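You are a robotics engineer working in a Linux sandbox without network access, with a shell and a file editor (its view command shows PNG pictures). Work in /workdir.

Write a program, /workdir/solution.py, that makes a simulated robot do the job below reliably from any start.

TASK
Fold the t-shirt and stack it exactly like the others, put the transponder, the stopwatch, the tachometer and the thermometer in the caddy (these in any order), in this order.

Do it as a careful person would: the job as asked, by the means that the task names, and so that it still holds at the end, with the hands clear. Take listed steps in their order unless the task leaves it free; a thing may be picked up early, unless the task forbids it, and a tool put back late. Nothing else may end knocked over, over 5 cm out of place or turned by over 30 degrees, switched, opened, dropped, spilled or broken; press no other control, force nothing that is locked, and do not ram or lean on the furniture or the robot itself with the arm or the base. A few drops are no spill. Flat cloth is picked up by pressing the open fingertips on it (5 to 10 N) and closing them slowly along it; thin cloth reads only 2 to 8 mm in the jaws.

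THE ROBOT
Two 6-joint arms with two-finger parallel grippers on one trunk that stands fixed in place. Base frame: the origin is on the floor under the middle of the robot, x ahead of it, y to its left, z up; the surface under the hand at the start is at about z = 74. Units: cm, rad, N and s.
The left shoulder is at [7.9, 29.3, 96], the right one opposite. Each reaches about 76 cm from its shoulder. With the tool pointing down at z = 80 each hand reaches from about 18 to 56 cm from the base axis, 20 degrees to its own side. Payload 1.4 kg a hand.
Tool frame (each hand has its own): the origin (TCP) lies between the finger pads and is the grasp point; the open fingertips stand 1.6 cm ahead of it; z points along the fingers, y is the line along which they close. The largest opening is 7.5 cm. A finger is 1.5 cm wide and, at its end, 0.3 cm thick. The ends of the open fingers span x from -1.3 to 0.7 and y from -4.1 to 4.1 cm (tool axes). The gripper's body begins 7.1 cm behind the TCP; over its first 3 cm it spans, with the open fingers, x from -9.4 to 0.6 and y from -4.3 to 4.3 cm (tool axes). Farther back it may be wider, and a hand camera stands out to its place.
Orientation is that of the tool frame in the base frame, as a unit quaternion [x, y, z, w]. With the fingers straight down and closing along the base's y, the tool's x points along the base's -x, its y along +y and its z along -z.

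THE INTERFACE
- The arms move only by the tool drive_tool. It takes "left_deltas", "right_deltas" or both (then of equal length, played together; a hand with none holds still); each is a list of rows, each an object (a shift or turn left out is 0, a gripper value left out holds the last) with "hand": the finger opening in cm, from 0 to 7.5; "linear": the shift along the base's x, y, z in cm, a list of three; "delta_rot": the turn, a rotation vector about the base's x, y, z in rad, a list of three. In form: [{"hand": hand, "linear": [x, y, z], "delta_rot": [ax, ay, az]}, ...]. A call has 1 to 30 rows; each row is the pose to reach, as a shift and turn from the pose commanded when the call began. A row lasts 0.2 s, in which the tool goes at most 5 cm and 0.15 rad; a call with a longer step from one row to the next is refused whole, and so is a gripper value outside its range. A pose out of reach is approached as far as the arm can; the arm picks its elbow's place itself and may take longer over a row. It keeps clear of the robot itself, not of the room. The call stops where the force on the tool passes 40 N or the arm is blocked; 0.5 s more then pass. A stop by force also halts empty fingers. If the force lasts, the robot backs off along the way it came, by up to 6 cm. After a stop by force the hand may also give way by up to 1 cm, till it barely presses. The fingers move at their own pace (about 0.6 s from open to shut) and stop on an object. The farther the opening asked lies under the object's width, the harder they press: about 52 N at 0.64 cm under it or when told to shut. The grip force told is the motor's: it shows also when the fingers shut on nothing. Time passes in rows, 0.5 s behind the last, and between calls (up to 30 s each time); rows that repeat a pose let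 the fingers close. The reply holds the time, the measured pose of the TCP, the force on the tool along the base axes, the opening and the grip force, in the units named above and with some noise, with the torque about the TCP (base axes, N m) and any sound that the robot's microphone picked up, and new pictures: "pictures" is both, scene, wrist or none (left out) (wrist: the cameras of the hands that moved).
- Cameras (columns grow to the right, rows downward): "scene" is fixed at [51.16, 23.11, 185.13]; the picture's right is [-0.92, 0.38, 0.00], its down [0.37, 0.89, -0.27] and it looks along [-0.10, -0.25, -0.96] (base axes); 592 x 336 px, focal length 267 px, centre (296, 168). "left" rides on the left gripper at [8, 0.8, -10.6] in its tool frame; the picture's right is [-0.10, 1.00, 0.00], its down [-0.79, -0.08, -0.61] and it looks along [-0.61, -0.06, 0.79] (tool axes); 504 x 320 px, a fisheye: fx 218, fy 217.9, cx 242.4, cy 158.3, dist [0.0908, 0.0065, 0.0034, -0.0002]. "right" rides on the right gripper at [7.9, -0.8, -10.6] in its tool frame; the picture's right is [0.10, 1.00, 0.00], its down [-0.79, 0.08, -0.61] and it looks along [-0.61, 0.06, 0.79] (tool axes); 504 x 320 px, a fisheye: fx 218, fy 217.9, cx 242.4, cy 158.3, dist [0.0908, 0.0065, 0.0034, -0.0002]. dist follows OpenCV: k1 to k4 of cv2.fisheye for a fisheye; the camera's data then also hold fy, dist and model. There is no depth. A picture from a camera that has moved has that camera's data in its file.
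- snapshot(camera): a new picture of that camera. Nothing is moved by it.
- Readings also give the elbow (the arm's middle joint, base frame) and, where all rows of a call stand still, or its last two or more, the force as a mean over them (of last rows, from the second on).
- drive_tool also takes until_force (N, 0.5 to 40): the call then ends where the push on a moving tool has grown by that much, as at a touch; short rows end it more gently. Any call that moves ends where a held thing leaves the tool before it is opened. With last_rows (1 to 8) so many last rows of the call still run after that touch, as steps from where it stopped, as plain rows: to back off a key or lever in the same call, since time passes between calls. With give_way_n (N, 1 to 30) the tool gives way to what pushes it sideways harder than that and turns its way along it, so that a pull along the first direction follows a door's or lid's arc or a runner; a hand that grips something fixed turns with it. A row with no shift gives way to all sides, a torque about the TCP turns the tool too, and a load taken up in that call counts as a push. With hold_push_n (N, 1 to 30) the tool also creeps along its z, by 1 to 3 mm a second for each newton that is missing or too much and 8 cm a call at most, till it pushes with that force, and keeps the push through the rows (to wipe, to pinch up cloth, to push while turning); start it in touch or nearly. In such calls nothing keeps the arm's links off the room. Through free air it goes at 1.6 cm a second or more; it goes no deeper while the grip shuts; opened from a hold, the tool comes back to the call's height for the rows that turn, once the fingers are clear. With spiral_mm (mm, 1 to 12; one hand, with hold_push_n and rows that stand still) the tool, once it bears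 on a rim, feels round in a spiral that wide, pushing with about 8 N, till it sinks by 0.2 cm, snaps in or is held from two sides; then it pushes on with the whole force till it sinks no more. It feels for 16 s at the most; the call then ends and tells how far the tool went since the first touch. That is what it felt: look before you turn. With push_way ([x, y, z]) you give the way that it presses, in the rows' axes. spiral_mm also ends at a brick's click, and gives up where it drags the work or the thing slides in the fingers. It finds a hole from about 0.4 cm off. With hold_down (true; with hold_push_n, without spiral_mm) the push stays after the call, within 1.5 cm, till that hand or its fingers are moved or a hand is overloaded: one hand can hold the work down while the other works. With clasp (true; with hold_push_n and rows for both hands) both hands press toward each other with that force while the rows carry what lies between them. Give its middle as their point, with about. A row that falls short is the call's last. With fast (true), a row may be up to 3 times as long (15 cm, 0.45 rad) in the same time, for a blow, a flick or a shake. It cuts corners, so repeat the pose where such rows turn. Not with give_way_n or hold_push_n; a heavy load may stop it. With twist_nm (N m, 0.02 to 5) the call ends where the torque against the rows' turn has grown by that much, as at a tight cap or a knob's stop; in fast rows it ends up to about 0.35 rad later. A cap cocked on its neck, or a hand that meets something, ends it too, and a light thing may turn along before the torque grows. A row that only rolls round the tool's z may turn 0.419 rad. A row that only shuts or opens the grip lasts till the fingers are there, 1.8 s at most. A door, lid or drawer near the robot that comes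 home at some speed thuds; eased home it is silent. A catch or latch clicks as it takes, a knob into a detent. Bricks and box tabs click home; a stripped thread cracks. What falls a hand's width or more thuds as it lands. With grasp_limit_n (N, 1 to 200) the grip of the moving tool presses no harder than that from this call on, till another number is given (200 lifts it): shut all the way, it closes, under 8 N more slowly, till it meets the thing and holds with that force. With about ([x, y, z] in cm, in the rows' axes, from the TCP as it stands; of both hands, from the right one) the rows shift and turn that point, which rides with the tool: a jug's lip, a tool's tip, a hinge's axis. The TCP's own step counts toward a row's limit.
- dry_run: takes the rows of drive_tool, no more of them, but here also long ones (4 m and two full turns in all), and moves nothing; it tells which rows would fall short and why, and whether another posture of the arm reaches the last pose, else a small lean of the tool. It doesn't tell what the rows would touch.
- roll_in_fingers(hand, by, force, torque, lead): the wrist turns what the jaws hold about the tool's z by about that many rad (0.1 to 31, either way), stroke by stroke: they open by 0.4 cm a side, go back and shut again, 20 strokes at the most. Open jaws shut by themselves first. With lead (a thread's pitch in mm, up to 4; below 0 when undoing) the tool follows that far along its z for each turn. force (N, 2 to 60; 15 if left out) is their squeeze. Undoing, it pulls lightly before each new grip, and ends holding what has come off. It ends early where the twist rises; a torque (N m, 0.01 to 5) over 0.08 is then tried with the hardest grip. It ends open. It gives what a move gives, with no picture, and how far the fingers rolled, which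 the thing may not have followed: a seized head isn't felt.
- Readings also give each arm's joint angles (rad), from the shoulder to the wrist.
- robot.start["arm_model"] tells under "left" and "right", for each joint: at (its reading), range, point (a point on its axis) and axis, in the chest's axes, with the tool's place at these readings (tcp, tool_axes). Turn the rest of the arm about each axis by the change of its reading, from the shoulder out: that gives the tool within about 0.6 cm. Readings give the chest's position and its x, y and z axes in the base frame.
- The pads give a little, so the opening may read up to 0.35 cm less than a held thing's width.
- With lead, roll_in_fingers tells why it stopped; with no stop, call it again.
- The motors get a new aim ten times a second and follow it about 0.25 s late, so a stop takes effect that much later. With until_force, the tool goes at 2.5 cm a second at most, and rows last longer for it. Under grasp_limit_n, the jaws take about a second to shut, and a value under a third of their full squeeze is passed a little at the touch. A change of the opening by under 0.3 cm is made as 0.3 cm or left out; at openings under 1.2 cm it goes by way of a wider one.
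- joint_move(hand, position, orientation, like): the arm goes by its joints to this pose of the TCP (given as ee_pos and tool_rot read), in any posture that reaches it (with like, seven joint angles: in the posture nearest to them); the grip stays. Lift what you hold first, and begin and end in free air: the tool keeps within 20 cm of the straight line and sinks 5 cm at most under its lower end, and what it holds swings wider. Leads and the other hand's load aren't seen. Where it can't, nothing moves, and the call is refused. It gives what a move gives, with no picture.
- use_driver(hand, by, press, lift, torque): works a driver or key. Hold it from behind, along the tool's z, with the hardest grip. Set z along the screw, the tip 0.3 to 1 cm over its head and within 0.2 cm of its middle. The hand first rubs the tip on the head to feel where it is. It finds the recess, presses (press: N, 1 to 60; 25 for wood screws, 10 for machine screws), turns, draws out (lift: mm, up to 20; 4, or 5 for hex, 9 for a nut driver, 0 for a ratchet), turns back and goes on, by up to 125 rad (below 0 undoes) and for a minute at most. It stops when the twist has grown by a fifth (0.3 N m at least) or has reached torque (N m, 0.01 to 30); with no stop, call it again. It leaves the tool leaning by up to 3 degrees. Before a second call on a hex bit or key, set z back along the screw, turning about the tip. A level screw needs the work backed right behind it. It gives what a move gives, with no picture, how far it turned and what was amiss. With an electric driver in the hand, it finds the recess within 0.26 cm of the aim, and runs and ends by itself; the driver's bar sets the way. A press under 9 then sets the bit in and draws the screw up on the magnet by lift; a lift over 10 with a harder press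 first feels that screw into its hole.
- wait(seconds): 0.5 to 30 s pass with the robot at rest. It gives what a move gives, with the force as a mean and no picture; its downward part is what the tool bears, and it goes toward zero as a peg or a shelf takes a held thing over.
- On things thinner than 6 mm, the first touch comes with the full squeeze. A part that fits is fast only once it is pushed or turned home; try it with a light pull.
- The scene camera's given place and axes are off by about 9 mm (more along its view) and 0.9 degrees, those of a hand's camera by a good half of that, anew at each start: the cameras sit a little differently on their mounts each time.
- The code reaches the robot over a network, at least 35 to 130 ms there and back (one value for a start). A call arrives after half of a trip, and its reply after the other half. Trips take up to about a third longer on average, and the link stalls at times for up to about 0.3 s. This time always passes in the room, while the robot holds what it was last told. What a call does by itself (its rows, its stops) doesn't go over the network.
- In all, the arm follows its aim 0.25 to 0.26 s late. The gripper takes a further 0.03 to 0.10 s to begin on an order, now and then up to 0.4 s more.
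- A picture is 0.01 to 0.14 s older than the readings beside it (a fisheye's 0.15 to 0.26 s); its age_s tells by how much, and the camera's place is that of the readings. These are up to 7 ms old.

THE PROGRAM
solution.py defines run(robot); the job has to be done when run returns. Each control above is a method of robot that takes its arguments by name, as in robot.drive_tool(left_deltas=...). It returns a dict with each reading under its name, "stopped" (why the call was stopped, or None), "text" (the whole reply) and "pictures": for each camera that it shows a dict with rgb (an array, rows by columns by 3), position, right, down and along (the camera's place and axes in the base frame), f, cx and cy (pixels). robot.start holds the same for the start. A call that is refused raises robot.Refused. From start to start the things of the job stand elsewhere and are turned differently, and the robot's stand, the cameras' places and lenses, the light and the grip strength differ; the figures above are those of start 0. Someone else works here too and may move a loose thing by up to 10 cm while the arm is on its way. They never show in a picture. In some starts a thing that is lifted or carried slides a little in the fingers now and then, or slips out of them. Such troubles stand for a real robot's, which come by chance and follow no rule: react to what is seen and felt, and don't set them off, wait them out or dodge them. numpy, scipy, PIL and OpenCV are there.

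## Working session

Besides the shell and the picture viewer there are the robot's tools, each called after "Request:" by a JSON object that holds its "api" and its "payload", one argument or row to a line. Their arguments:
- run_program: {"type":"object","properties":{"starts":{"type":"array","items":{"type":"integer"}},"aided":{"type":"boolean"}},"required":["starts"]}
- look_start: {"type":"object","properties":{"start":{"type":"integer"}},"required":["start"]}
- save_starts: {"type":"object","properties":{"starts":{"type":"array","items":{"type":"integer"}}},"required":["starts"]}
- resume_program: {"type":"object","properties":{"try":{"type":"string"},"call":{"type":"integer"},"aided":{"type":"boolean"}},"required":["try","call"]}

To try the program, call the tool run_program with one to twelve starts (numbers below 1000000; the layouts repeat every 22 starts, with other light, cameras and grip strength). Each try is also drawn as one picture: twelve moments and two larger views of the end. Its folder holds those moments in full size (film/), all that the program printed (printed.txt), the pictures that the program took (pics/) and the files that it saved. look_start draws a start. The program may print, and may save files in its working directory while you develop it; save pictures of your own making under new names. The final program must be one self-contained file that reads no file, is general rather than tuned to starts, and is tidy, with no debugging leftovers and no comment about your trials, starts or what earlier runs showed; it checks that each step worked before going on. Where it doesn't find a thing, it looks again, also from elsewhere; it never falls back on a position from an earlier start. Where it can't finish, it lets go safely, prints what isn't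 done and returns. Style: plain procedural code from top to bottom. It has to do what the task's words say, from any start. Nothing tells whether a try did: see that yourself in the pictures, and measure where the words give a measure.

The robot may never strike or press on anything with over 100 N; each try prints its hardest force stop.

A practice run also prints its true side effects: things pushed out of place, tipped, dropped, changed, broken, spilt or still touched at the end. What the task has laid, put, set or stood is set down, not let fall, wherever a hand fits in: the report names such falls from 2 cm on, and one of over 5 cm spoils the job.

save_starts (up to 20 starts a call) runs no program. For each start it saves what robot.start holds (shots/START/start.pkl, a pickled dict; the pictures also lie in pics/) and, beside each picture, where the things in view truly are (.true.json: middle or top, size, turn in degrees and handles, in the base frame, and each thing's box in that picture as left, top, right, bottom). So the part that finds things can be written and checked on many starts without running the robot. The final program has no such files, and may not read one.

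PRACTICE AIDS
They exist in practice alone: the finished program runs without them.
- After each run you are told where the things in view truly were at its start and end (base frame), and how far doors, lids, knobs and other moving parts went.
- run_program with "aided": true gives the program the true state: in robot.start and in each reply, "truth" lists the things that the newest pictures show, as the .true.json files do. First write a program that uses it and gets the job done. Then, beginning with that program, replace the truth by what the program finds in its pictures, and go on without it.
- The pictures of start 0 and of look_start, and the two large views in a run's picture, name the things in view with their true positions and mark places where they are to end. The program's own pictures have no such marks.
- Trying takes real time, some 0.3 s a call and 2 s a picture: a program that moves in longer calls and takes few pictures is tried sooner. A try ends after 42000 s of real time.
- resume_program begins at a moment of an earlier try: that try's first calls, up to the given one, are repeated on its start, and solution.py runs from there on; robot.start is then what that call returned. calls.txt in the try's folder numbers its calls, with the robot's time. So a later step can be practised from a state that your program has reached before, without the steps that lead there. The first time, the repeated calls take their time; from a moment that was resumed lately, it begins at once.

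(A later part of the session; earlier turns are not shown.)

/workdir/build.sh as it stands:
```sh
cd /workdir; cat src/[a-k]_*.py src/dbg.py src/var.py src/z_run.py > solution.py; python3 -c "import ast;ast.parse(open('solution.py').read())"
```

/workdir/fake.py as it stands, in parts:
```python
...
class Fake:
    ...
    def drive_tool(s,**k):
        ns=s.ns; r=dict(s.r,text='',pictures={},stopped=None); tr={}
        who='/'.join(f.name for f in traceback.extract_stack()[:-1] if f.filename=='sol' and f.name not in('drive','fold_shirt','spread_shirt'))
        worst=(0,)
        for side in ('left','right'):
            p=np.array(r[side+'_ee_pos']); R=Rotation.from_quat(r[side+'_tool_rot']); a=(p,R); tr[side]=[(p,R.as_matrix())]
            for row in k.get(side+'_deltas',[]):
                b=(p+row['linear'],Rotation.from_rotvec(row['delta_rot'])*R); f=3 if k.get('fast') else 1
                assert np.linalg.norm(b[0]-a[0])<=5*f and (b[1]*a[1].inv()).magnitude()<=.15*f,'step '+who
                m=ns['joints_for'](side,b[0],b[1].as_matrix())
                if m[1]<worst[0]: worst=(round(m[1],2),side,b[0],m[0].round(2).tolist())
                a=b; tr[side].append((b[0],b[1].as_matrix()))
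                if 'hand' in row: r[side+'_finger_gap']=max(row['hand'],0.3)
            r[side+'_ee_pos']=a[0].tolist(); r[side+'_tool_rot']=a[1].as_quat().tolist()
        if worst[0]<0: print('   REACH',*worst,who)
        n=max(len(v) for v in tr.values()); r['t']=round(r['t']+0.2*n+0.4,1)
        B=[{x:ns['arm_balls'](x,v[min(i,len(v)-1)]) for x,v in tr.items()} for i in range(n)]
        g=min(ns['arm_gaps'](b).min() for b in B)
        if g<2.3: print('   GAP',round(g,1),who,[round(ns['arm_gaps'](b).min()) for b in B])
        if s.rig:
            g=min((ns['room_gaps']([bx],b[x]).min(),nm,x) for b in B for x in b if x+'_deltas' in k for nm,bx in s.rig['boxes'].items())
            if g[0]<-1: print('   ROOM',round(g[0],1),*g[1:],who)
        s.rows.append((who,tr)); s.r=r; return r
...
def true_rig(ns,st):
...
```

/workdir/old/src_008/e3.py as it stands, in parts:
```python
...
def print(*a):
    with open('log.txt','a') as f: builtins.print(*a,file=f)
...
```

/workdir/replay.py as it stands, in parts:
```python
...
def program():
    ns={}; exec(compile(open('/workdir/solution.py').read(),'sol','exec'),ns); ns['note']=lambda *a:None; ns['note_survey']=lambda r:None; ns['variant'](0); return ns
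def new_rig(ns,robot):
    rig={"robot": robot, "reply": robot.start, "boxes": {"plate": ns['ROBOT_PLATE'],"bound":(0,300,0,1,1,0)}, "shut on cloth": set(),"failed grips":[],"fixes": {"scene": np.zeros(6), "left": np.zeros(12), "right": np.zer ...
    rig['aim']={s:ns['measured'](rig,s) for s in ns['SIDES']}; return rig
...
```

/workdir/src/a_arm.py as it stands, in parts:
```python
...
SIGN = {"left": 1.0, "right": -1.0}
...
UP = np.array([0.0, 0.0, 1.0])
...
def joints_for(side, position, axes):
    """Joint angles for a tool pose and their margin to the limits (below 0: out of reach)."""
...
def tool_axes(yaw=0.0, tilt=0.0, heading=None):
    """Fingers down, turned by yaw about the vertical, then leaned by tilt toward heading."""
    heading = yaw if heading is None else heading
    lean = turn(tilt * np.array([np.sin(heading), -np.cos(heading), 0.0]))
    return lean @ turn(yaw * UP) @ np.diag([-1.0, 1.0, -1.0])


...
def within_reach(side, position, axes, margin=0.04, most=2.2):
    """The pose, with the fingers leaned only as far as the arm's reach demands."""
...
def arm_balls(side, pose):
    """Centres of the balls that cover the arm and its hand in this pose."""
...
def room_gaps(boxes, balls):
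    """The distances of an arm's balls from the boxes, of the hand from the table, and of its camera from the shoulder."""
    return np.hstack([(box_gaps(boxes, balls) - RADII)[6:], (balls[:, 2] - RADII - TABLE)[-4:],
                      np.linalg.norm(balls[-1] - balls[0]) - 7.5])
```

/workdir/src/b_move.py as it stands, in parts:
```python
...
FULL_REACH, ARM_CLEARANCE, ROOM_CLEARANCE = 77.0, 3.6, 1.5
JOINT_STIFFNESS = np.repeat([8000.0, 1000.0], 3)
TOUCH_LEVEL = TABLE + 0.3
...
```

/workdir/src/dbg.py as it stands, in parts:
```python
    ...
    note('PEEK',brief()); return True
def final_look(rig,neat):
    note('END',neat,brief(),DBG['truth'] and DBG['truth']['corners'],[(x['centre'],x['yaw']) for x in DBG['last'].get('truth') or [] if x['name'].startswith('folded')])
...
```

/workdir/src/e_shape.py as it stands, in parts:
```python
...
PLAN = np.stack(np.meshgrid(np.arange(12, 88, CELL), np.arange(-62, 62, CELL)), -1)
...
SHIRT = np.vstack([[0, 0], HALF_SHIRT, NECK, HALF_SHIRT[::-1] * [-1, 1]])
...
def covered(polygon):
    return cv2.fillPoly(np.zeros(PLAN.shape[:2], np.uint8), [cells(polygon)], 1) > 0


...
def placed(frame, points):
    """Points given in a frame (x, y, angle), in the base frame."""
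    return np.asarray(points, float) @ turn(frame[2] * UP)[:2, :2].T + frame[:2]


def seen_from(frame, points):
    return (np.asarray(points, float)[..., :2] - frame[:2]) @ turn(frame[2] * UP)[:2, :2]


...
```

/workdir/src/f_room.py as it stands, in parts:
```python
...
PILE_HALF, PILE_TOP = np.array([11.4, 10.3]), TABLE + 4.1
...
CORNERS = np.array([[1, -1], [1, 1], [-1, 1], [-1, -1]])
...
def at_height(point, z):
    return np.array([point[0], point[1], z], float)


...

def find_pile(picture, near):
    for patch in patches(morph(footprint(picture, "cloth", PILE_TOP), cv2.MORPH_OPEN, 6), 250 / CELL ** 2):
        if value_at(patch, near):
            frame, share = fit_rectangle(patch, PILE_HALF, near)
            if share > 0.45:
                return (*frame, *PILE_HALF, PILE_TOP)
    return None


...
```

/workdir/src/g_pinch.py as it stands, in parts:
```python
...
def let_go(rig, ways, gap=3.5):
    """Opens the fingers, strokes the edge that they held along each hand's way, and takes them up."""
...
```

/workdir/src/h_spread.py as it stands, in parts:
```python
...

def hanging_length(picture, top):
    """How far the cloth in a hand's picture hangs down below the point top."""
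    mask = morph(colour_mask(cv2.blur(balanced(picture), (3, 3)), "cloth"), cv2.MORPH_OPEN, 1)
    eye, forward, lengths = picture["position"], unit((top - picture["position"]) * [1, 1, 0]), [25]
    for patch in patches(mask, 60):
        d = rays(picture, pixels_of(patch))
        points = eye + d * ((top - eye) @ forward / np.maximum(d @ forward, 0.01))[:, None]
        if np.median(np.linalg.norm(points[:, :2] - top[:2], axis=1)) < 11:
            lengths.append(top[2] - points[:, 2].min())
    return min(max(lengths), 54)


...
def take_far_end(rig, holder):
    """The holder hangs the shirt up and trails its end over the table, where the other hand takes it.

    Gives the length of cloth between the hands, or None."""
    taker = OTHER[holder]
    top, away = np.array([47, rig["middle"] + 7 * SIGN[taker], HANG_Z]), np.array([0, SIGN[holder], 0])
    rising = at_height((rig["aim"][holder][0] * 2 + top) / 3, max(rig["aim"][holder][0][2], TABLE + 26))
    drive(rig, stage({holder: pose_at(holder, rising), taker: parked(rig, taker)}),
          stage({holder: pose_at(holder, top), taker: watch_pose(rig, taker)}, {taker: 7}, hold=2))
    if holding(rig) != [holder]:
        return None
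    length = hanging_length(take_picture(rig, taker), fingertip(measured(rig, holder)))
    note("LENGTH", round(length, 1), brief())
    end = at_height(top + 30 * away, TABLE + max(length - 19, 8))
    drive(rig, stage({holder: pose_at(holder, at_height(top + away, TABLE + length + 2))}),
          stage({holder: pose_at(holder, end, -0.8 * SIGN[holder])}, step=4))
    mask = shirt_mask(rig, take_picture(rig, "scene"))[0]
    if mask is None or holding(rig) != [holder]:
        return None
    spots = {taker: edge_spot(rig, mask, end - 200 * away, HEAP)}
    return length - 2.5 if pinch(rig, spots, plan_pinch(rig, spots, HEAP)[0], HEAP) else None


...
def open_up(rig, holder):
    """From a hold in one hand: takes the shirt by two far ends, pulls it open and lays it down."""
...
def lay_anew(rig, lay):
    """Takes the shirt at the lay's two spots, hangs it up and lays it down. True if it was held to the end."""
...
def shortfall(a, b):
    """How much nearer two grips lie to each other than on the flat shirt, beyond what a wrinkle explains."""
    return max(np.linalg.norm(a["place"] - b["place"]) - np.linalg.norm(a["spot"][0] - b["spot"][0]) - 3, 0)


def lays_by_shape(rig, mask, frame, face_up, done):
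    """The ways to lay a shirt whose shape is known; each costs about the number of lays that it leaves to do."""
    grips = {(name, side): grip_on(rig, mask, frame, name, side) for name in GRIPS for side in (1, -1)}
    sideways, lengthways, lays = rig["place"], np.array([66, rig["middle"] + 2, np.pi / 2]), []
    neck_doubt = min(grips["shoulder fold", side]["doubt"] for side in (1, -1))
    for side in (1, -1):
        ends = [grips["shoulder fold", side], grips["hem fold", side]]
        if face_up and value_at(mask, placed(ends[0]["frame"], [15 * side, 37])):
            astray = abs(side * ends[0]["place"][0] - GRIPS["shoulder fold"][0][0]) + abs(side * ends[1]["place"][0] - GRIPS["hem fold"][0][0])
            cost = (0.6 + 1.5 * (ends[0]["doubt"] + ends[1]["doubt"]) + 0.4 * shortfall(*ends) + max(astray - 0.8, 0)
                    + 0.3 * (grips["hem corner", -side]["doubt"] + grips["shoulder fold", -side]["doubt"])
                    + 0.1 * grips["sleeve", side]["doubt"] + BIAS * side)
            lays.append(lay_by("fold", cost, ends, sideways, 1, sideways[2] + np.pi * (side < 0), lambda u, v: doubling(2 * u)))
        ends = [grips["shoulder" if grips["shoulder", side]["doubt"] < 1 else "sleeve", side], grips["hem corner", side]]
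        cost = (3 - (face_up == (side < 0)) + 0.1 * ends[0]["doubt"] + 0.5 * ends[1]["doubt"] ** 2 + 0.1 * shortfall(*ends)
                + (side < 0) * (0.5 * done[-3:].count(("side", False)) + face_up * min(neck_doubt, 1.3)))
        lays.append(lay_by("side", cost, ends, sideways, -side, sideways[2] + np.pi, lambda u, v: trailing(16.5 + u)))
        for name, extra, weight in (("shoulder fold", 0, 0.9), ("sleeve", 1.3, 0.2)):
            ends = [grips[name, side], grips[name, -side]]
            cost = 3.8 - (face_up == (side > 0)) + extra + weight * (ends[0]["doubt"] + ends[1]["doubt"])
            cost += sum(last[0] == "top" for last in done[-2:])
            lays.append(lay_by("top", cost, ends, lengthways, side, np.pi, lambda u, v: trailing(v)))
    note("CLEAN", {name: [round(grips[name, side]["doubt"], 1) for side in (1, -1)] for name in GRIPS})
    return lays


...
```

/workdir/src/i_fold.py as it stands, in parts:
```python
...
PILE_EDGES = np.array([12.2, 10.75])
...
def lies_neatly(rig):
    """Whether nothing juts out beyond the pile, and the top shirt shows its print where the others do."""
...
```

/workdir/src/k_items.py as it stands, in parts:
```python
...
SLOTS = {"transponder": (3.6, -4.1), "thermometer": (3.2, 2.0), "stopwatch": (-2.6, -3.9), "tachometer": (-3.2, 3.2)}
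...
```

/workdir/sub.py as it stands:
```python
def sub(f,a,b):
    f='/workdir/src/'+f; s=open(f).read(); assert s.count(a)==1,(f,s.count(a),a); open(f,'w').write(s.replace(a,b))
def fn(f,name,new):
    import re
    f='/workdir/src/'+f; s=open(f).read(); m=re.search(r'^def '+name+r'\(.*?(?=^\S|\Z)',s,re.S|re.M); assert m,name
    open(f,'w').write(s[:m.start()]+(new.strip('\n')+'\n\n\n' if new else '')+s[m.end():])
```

View /workdir/v/s.png

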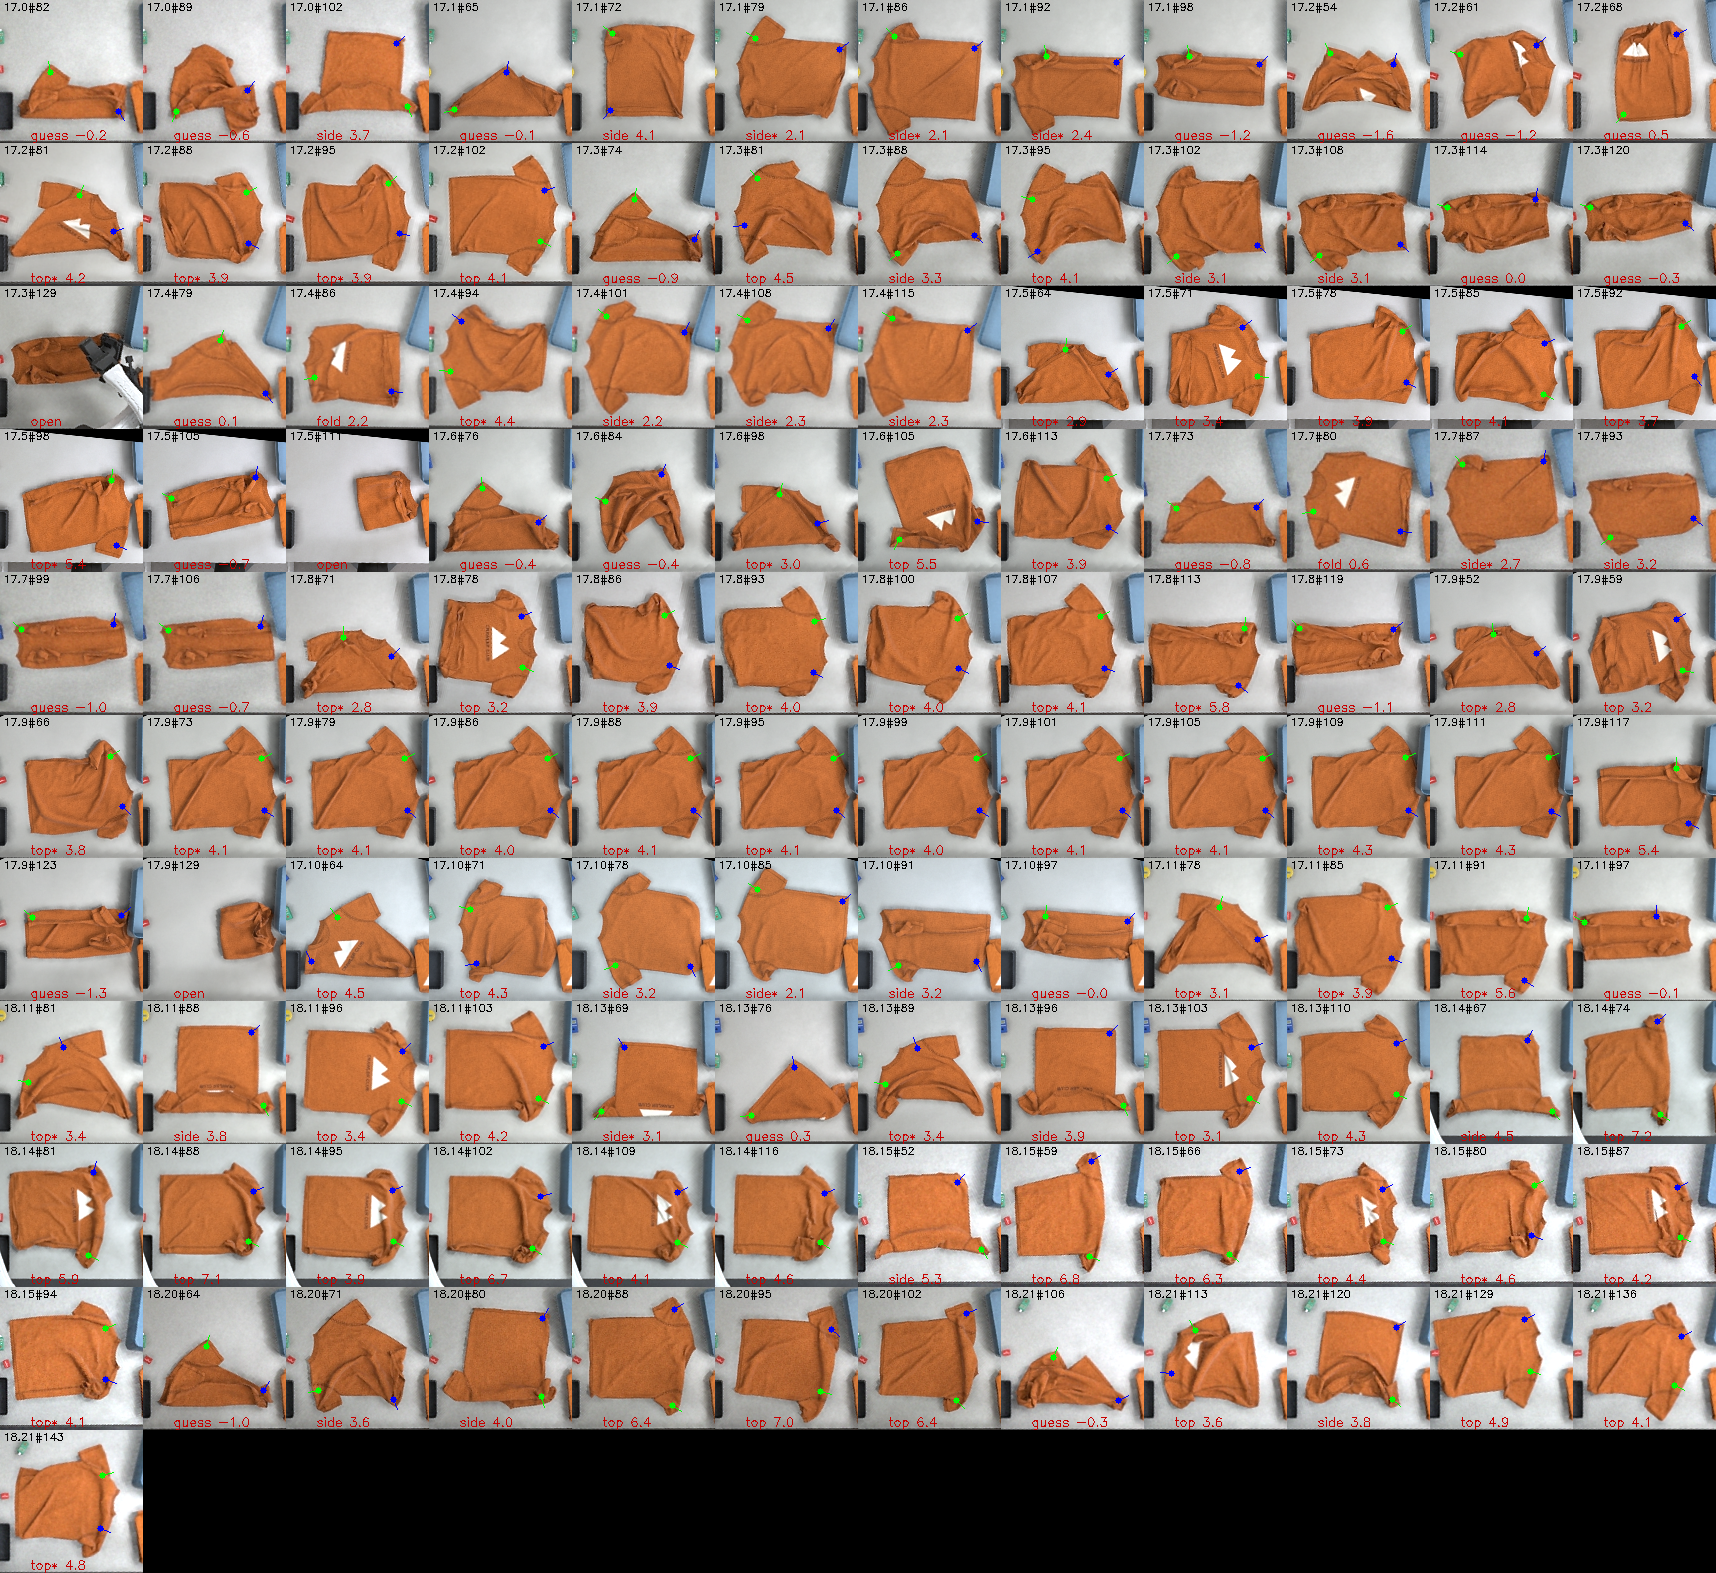

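```bash
cd /workdir && export OMP_NUM_THREADS=1 && python - <<'E'
from sub import *
sub('h_spread.py',"+ 0.4 * shortfall(*ends)","+ 0.8 * shortfall(*ends)")
E
cat > t6.py <<'E'
import sys,time,os; sys.path.insert(0,'/workdir')
import numpy as np,pickle
from fake import *
from replay import program
ns=program(); globals().update({k:v for k,v in ns.items() if not k.startswith('__')})
ns['JOINT_STIFFNESS']*=1e3
V='-v' in sys.argv
if V: ns['note']=print
ns['peek']=ns['final_look']=lambda *r:True
ns['hanging_length']=lambda p,t:48; ns['find_pile']=lambda *a:None
ns['take_picture']=lambda r,c:r['robot'].start['pictures']['scene']
def poly(fr,P): return covered(placed(fr,np.array(P,float)))
for st in map(int,[a for a in sys.argv[1:] if a!='-v']):
    f,rig=true_rig(ns,st); rng=np.random.default_rng(st+int(os.environ.get('SEED',0))); y=rig['middle']; [rig['boxes'].pop(n) for n in SLOTS if rig['boxes'][n][1]<y+30]; ns['variant'](st)
    P=rig['boxes']['pile']; rig['boxes']['basket']=(P[0]+31.5,P[1]+1,0,15.5,12,84.5)
    S=dict(mask=np.linalg.norm(PLAN-[44,y],axis=2)<11,white=np.zeros(PLAN.shape[:2],bool),k=0,seq=[])
    print('--',st,'middle',round(y,1),'pile',np.array(P[:3]))
    def sm(rig,p,h=0):
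        if rig['shut on cloth']:
            h=list(rig['shut on cloth'])[0]; return poly(np.array([47,y,0]),[[-6,-14*SIGN[h]],[6,-14*SIGN[h]],[6,20*SIGN[h]],[-6,20*SIGN[h]]]),None
        return S['mask'],S['white']
    def put(fr,up,shape=SHIRT): S.update(fr=fr,up=up,mask=poly(fr,shape),white=poly(fr,CORNERS*4+[0,29])&bool(up))
    def ou(rig,h):
        if os.environ.get('OPEN'): open_up(rig,h)
        else: let_go(rig,{h:0})
        a=rng.uniform(-2.6,-.5); put(np.r_[[44,y]-placed([0,0,a],[0,33]),a],rng.integers(2)); S['seq'].append(f"{a:.1f}")
    def la(rig,lay):
        t=f.r['t']; ok=lay_anew(rig,lay); S['seq'].append(f"{lay['name']}{'*'*int(lay['over'])}({f.r['t']-t:.0f})")
        if not ok: print('   NO LAY',S['fr']); return False
        put(np.array([66,y+2,np.pi/2]) if lay['name']=='top' else rig['place'],bool(S['up'])!=lay['over'],np.clip(SHIRT,[-10.6,0],[10.6,99]) if lay['name']=='fold' else SHIRT); return True
    def ln(rig):
        lies_neatly(rig); S['k']+=1; return S['k']>1-st%2 or not os.environ.get('OPEN')
    ns.update(shirt_mask=sm,open_up=ou,lay_anew=la,lies_neatly=ln)
    t=time.time()
    try: ns['fold_shirt'](rig)
    except GivenUp as e: print('   GIVEN UP',e)
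    print('   sim',f.r['t'],'cpu',round(time.time()-t,1),*S['seq'])
E
sh build.sh; cat t10.py; (python t6.py 0 1 2 3 4 5 6 7 8 9 10 > v/a.txt 2>&1 &  python t6.py 11 12 13 14 15 16 17 18 19 20 21 > v/b.txt 2>&1; wait); cat v/a.txt v/b.txt | cut -c1-190
```

```text
import os
exec(open('/workdir/t6.py').read())
for who,tr in f.rows:
    n=max(len(v) for v in tr.values()); R=[[v[min(i,len(v)-1)] for v in (tr['left'],tr['right'])] for i in range(n)]
    G=[round(arm_gaps(dict(left=arm_balls('left',a),right=arm_balls('right',b))).min(),1) for a,b in R]
    bad=min(G)<1 or min(joints_for(s,*p)[1] for s in SIDES for p in tr[s])<-0.1
    if (os.environ['W'] in who if 'W' in os.environ else bad):
        print(who)
        for (a,b),g in list(zip(R,G))[::2]: print('  ',fingertip(a),a[1][:,2].round(1).tolist(),joints_for('left',*a)[0].round(1).tolist(),fingertip(b),b[1][:,2].round(1).tolist(),joints_for('right',*b)[0].round(1).tolist(),g,divmod(arm_gaps(dict(left=arm_balls('left',a),right=arm_balls('right',b))).argmin(),20))
-- 0 middle 3.1 pile [ 30.4 -32.9   0.1]
   sim 107.0 cpu 5.3 -1.3 side*(20) side*(19) fold(17)
-- 1 middle -2.8 pile [ 28.9 -39.5   0. ]
   sim 83.4 cpu 4.2 -1.5 side(21) fold(17)
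-- 2 middle 0.7 pile [ 29.7 -37.7  -0. ]
   sim 85.2 cpu 4.9 -2.1 top*(19) fold(19)
-- 3 middle 5.6 pile [ 30.1 -32.8   0. ]
   sim 85.8 cpu 4.4 -2.4 top*(20) fold(20)
-- 4 middle -4.4 pile [ 30.1 -42.8   0. ]
   sim 77.0 cpu 3.7 -0.6 side(18) fold(17)
-- 5 middle 6.0 pile [ 37.8 -32.    0.1]
   sim 85.4 cpu 4.2 -0.9 top*(20) fold(20)
-- 6 middle 0.9 pile [ 32.  -37.2  -0.1]
   sim 80.2 cpu 3.4 -1.5 side(21) fold(17)
-- 7 middle 5.9 pile [ 30.  -32.2   0. ]
   sim 105.8 cpu 4.5 -1.3 side*(20) side*(18) fold(17)
-- 8 middle -4.1 pile [ 29.  -42.2   0. ]
   sim 87.8 cpu 4.1 -1.9 top*(19) fold(19)
-- 9 middle 5.5 pile [ 31.1 -33.   -0. ]
   sim 128.4 cpu 6.4 -0.8 top*(20) side(19) side*(19) fold(17)
-- 10 middle 14.0 pile [ 30.6 -21.    0.1]
   sim 84.8 cpu 5.2 -0.6 top*(19) fold(19)
-- 11 middle -2.8 pile [ 29.7 -39.5  -0. ]
   sim 128.6 cpu 8.0 -2.3 top*(19) side(20) side*(19) fold(17)
-- 12 middle 2.5 pile [ 30.1 -34.    0.1]
   sim 126.8 cpu 5.9 -2.1 top*(19) side(19) side*(19) fold(17)
-- 13 middle -3.1 pile [ 30.  -40.2   0.1]
   sim 128.8 cpu 6.8 -0.8 top*(20) side(19) side*(19) fold(17)
-- 14 middle -4.4 pile [ 30.1 -42.8   0. ]
   sim 125.4 cpu 6.1 -0.9 top*(20) side(19) side*(18) fold(17)
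-- 15 middle 0.6 pile [ 30.1 -37.8   0. ]
   sim 62.2 cpu 3.0 -1.1 fold(19)
-- 16 middle 6.9 pile [ 29.4 -30.2   0.1]
   sim 128.4 cpu 6.1 -1.4 top*(19) side(20) side*(19) fold(17)
-- 17 middle -1.6 pile [ 34.7 -37.3   0.1]
   sim 84.6 cpu 4.5 -0.8 top*(20) fold(19)
-- 18 middle 8.3 pile [ 29.9 -27.5   0.1]
   sim 85.4 cpu 4.6 -1.8 top*(19) fold(20)
-- 19 middle 5.6 pile [ 30.1 -32.8   0. ]
   sim 84.4 cpu 4.8 -1.7 top*(19) fold(20)
-- 20 middle -4.3 pile [ 29.3 -42.6   0. ]
   sim 86.2 cpu 4.0 -2.0 top*(21) fold(19)
-- 21 middle -3.1 pile [ 30.7 -40.3   0.1]
   sim 87.4 cpu 4.2 -1.0 top*(19) fold(20)
```

```bash
cd /workdir && export OMP_NUM_THREADS=1 && cat src/c_cam.py && cat > n9.py <<'E'
from fake import *
from replay import program
ns=program(); globals().update({k:v for k,v in ns.items() if not k.startswith('__')})
for st in (0,4,5,10,18):
    f,rig=true_rig(ns,st); pile=np.array(rig['boxes']['pile'])
    for dx,dz,tl in ((-2,23,.1),(-2,19,-.2),(-2,16,-.25),(0,17,-.3)):
        out=[]
        for side in (1,-1):
            above=at_height(placed(pile,[dx,side*PILE_EDGES[1]]),PILE_TOP+dz); p,A=within_reach('right',above,tool_axes(pile[2],tl))
            eye=p+A@[7.9,-.8,-10.6]; top=A@[.04,0,1]; g=eye+top*(PILE_TOP-eye[2])/top[2]
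            out.append((seen_from(pile,eye),round(eye[2]-PILE_TOP),round(seen_from(pile,g)[0],1),round(joints_for('right',p,A)[1],2),round(room_gaps(rig['boxes'].values(),arm_balls('right',(p,A))).min(),1)))
        print(st,dx,dz,tl,*out)
E
python n9.py
```

```text
# ---------------------------------------------------------------- cameras


def camera_axes(picture):
    return np.column_stack([picture["right"], picture["down"], picture["along"]])


def fisheye_radius(picture, angle):
    k, s = picture["dist"], angle * angle
    return angle * (1 + s * (k[0] + s * (k[1] + s * (k[2] + s * k[3]))))


def project(picture, points):
    """Pixels (column, row) of points of the base frame."""
    p = (np.asarray(points, float) - picture["position"]) @ camera_axes(picture)
    if "dist" in picture:
        r = np.maximum(np.hypot(p[..., 0], p[..., 1]), 1e-9)
        scale = fisheye_radius(picture, np.arctan2(r, p[..., 2])) / r
    else:
        scale = 1 / np.maximum(p[..., 2], 1e-6)
    focal = np.array([picture["f"], picture.get("fy", picture["f"])])
    return p[..., :2] * scale[..., None] * focal + [picture["cx"], picture["cy"]]


def rays(picture, pixels):
    """Unit directions in the base frame of pixels (column, row)."""
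    focal = np.array([picture["f"], picture.get("fy", picture["f"])])
    p = (np.asarray(pixels, float) - [picture["cx"], picture["cy"]]) / focal
    r = np.maximum(np.linalg.norm(p, axis=-1, keepdims=True), 1e-9)
    if "dist" in picture:
        angles = np.linspace(0, 1.7, 400)
        angle = np.interp(r, fisheye_radius(picture, angles), angles)
    else:
        angle = np.arctan(r)
    return np.concatenate([p / r * np.sin(angle), np.cos(angle)], -1) @ camera_axes(picture).T


def on_level(picture, pixels, z):
    """Where the rays of these pixels meet the level z."""
    d = rays(picture, pixels)
    return picture["position"] + d * ((z - picture["position"][2]) / np.minimum(d[..., 2:], -1e-3))


def sample(image, pixels):
    pixels = np.asarray(pixels, np.float32)
    return cv2.remap(image, pixels[..., 0], pixels[..., 1], cv2.INTER_LINEAR)


def moved_camera(picture, fix):
    """The picture with its camera shifted by fix[:3] and turned by fix[3:]."""
    axes = turn(fix[3:]) @ camera_axes(picture)
    return dict(picture, position=picture["position"] + fix[:3],
                right=axes[:, 0], down=axes[:, 1], along=axes[:, 2])


# ---------------------------------------------------------------- colours

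# name: hue, hue tolerance (OpenCV units), least saturation
COLOURS = {"transponder": (177, 6, 110), "stopwatch": (25, 6, 110), "tachometer": (111, 9, 120),
           "thermometer": (74, 20, 60), "cloth": (10.5, 6.5, 125), "basket": (103, 10, 60)}
INSTRUMENTS = ("transponder", "stopwatch", "tachometer", "thermometer")


def balanced(picture):
    """The picture's colours scaled so that its large grey surfaces are a neutral 160."""
    rgb = picture["rgb"].astype(np.float32)
    some = rgb[::4, ::4].reshape(-1, 3)
    grey = some[some.min(1) > 0.6 * some.max(1)]
    grey = grey[grey.sum(1) >= np.median(grey.sum(1))]
    return rgb * np.float32(160 / np.maximum(np.median(grey, 0), 1))


def colour_mask(rgb, name):
    hue, tolerance, saturation = COLOURS[name]
    hsv = cv2.cvtColor(rgb, cv2.COLOR_RGB2HSV)
    return ((np.abs((hsv[..., 0] / 2 - hue + 90) % 180 - 90) <= tolerance)
            & (hsv[..., 1] * 255 > saturation) & (hsv[..., 1] * hsv[..., 2] > 20))


def disc(radius):
    size = 2 * int(round(radius)) + 1
    return cv2.getStructuringElement(cv2.MORPH_ELLIPSE, (size, size))


def morph(mask, operation, radius):
    return cv2.morphologyEx(mask.astype(np.uint8), operation, disc(radius)) > 0


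def patches(mask, least=1):
    """The connected parts of a mask, largest first."""
    count, labels, stats, _ = cv2.connectedComponentsWithStats(mask.astype(np.uint8))
    order = sorted(range(1, count), key=lambda i: -stats[i, cv2.CC_STAT_AREA])
    return [labels == i for i in order[:12] if stats[i, cv2.CC_STAT_AREA] >= least]


def pixels_of(mask):
    return np.argwhere(mask)[:, ::-1].astype(np.float32)


def hull_centre(points):
    moments = cv2.moments(cv2.convexHull(np.asarray(points, np.float32)))
    if moments["m00"] < 1e-6:
        return np.mean(points, 0)
    return np.array([moments["m10"], moments["m01"]]) / moments["m00"]

0 -2 23 0.1 (array([-10.9,   9.9]), 33, -9.0, 0.18, 12.6) (array([-10.9, -11.5]), 33, -9.0, 0.16, 16.2)
0 -2 19 -0.2 (array([-7.6,  9.9]), 31, -15.2, 0.1, 11.5) (array([ -7.6, -11.5]), 31, -15.2, 0.08, 13.6)
0 -2 16 -0.25 (array([-7. ,  9.9]), 28, -15.5, 0.17, 9.9) (array([ -7. , -11.5]), 28, -15.5, 0.16, 12.3)
0 0 17 -0.3 (array([-4.4,  9.9]), 29, -14.8, 0.07, 12.1) (array([ -4.4, -11.5]), 29, -14.8, 0.05, 14.5)
4 -2 23 0.1 (array([-10.9,  10. ]), 33, -9.0, 0.18, 12.2) (array([-10.9, -11.6]), 33, -9.0, 0.12, 18.2)
4 -2 19 -0.2 (array([-7.6,  9.9]), 31, -15.2, 0.1, 12.1) (array([ -7.8, -11.4]), 31, -15.0, 0.05, 16.0)
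4 -2 16 -0.25 (array([-7. ,  9.9]), 28, -15.5, 0.18, 10.6) (array([ -7. , -11.6]), 28, -15.5, 0.11, 14.4)
4 0 17 -0.3 (array([-4.4, 10. ]), 29, -14.8, 0.07, 12.8) (array([ -4.9, -11. ]), 29, -13.9, 0.06, 15.4)
5 -2 23 0.1 (array([-10.9,   9.9]), 33, -9.0, 0.16, 18.1) (array([-10.9, -11.5]), 33, -9.0, 0.13, 20.8)
5 -2 19 -0.2 (array([-8.2,  9.8]), 31, -14.3, 0.04, 17.5) (array([ -8.4, -11.2]), 31, -13.8, 0.05, 17.5)
5 -2 16 -0.25 (array([-7. ,  9.9]), 28, -15.5, 0.06, 14.4) (array([ -7.4, -11.4]), 28, -14.9, 0.06, 14.5)
5 0 17 -0.3 (array([-5.8,  9.6]), 29, -12.4, 0.05, 15.5) (array([ -5.9, -10.9]), 29, -12.3, 0.04, 15.5)
10 -2 23 0.1 (array([-10.9,   9.9]), 33, -9.0, 0.15, 15.0) (array([-10.9, -11.5]), 33, -9.0, 0.18, 12.9)
10 -2 19 -0.2 (array([-7.6,  9.9]), 31, -15.2, 0.06, 12.2) (array([ -7.6, -11.5]), 31, -15.2, 0.09, 13.2)
10 -2 16 -0.25 (array([-7. ,  9.9]), 28, -15.5, 0.13, 10.7) (array([ -7. , -11.5]), 28, -15.5, 0.16, 11.7)
10 0 17 -0.3 (array([-4.7,  9.7]), 29, -14.3, 0.04, 12.9) (array([ -4.4, -11.5]), 29, -14.8, 0.06, 13.9)
18 -2 23 0.1 (array([-10.9,   9.9]), 33, -9.0, 0.17, 14.6) (array([-10.9, -11.5]), 33, -9.0, 0.17, 14.0)
18 -2 19 -0.2 (array([-7.6,  9.9]), 31, -15.2, 0.09, 11.7) (array([ -7.6, -11.5]), 31, -15.2, 0.1, 12.6)
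18 -2 16 -0.25 (array([-7. ,  9.9]), 28, -15.5, 0.17, 10.1) (array([ -7. , -11.5]), 28, -15.5, 0.17, 11.1)
18 0 17 -0.3 (array([-4.4,  9.9]), 29, -14.8, 0.06, 12.3) (array([ -4.4, -11.5]), 29, -14.8, 0.07, 13.3)
```

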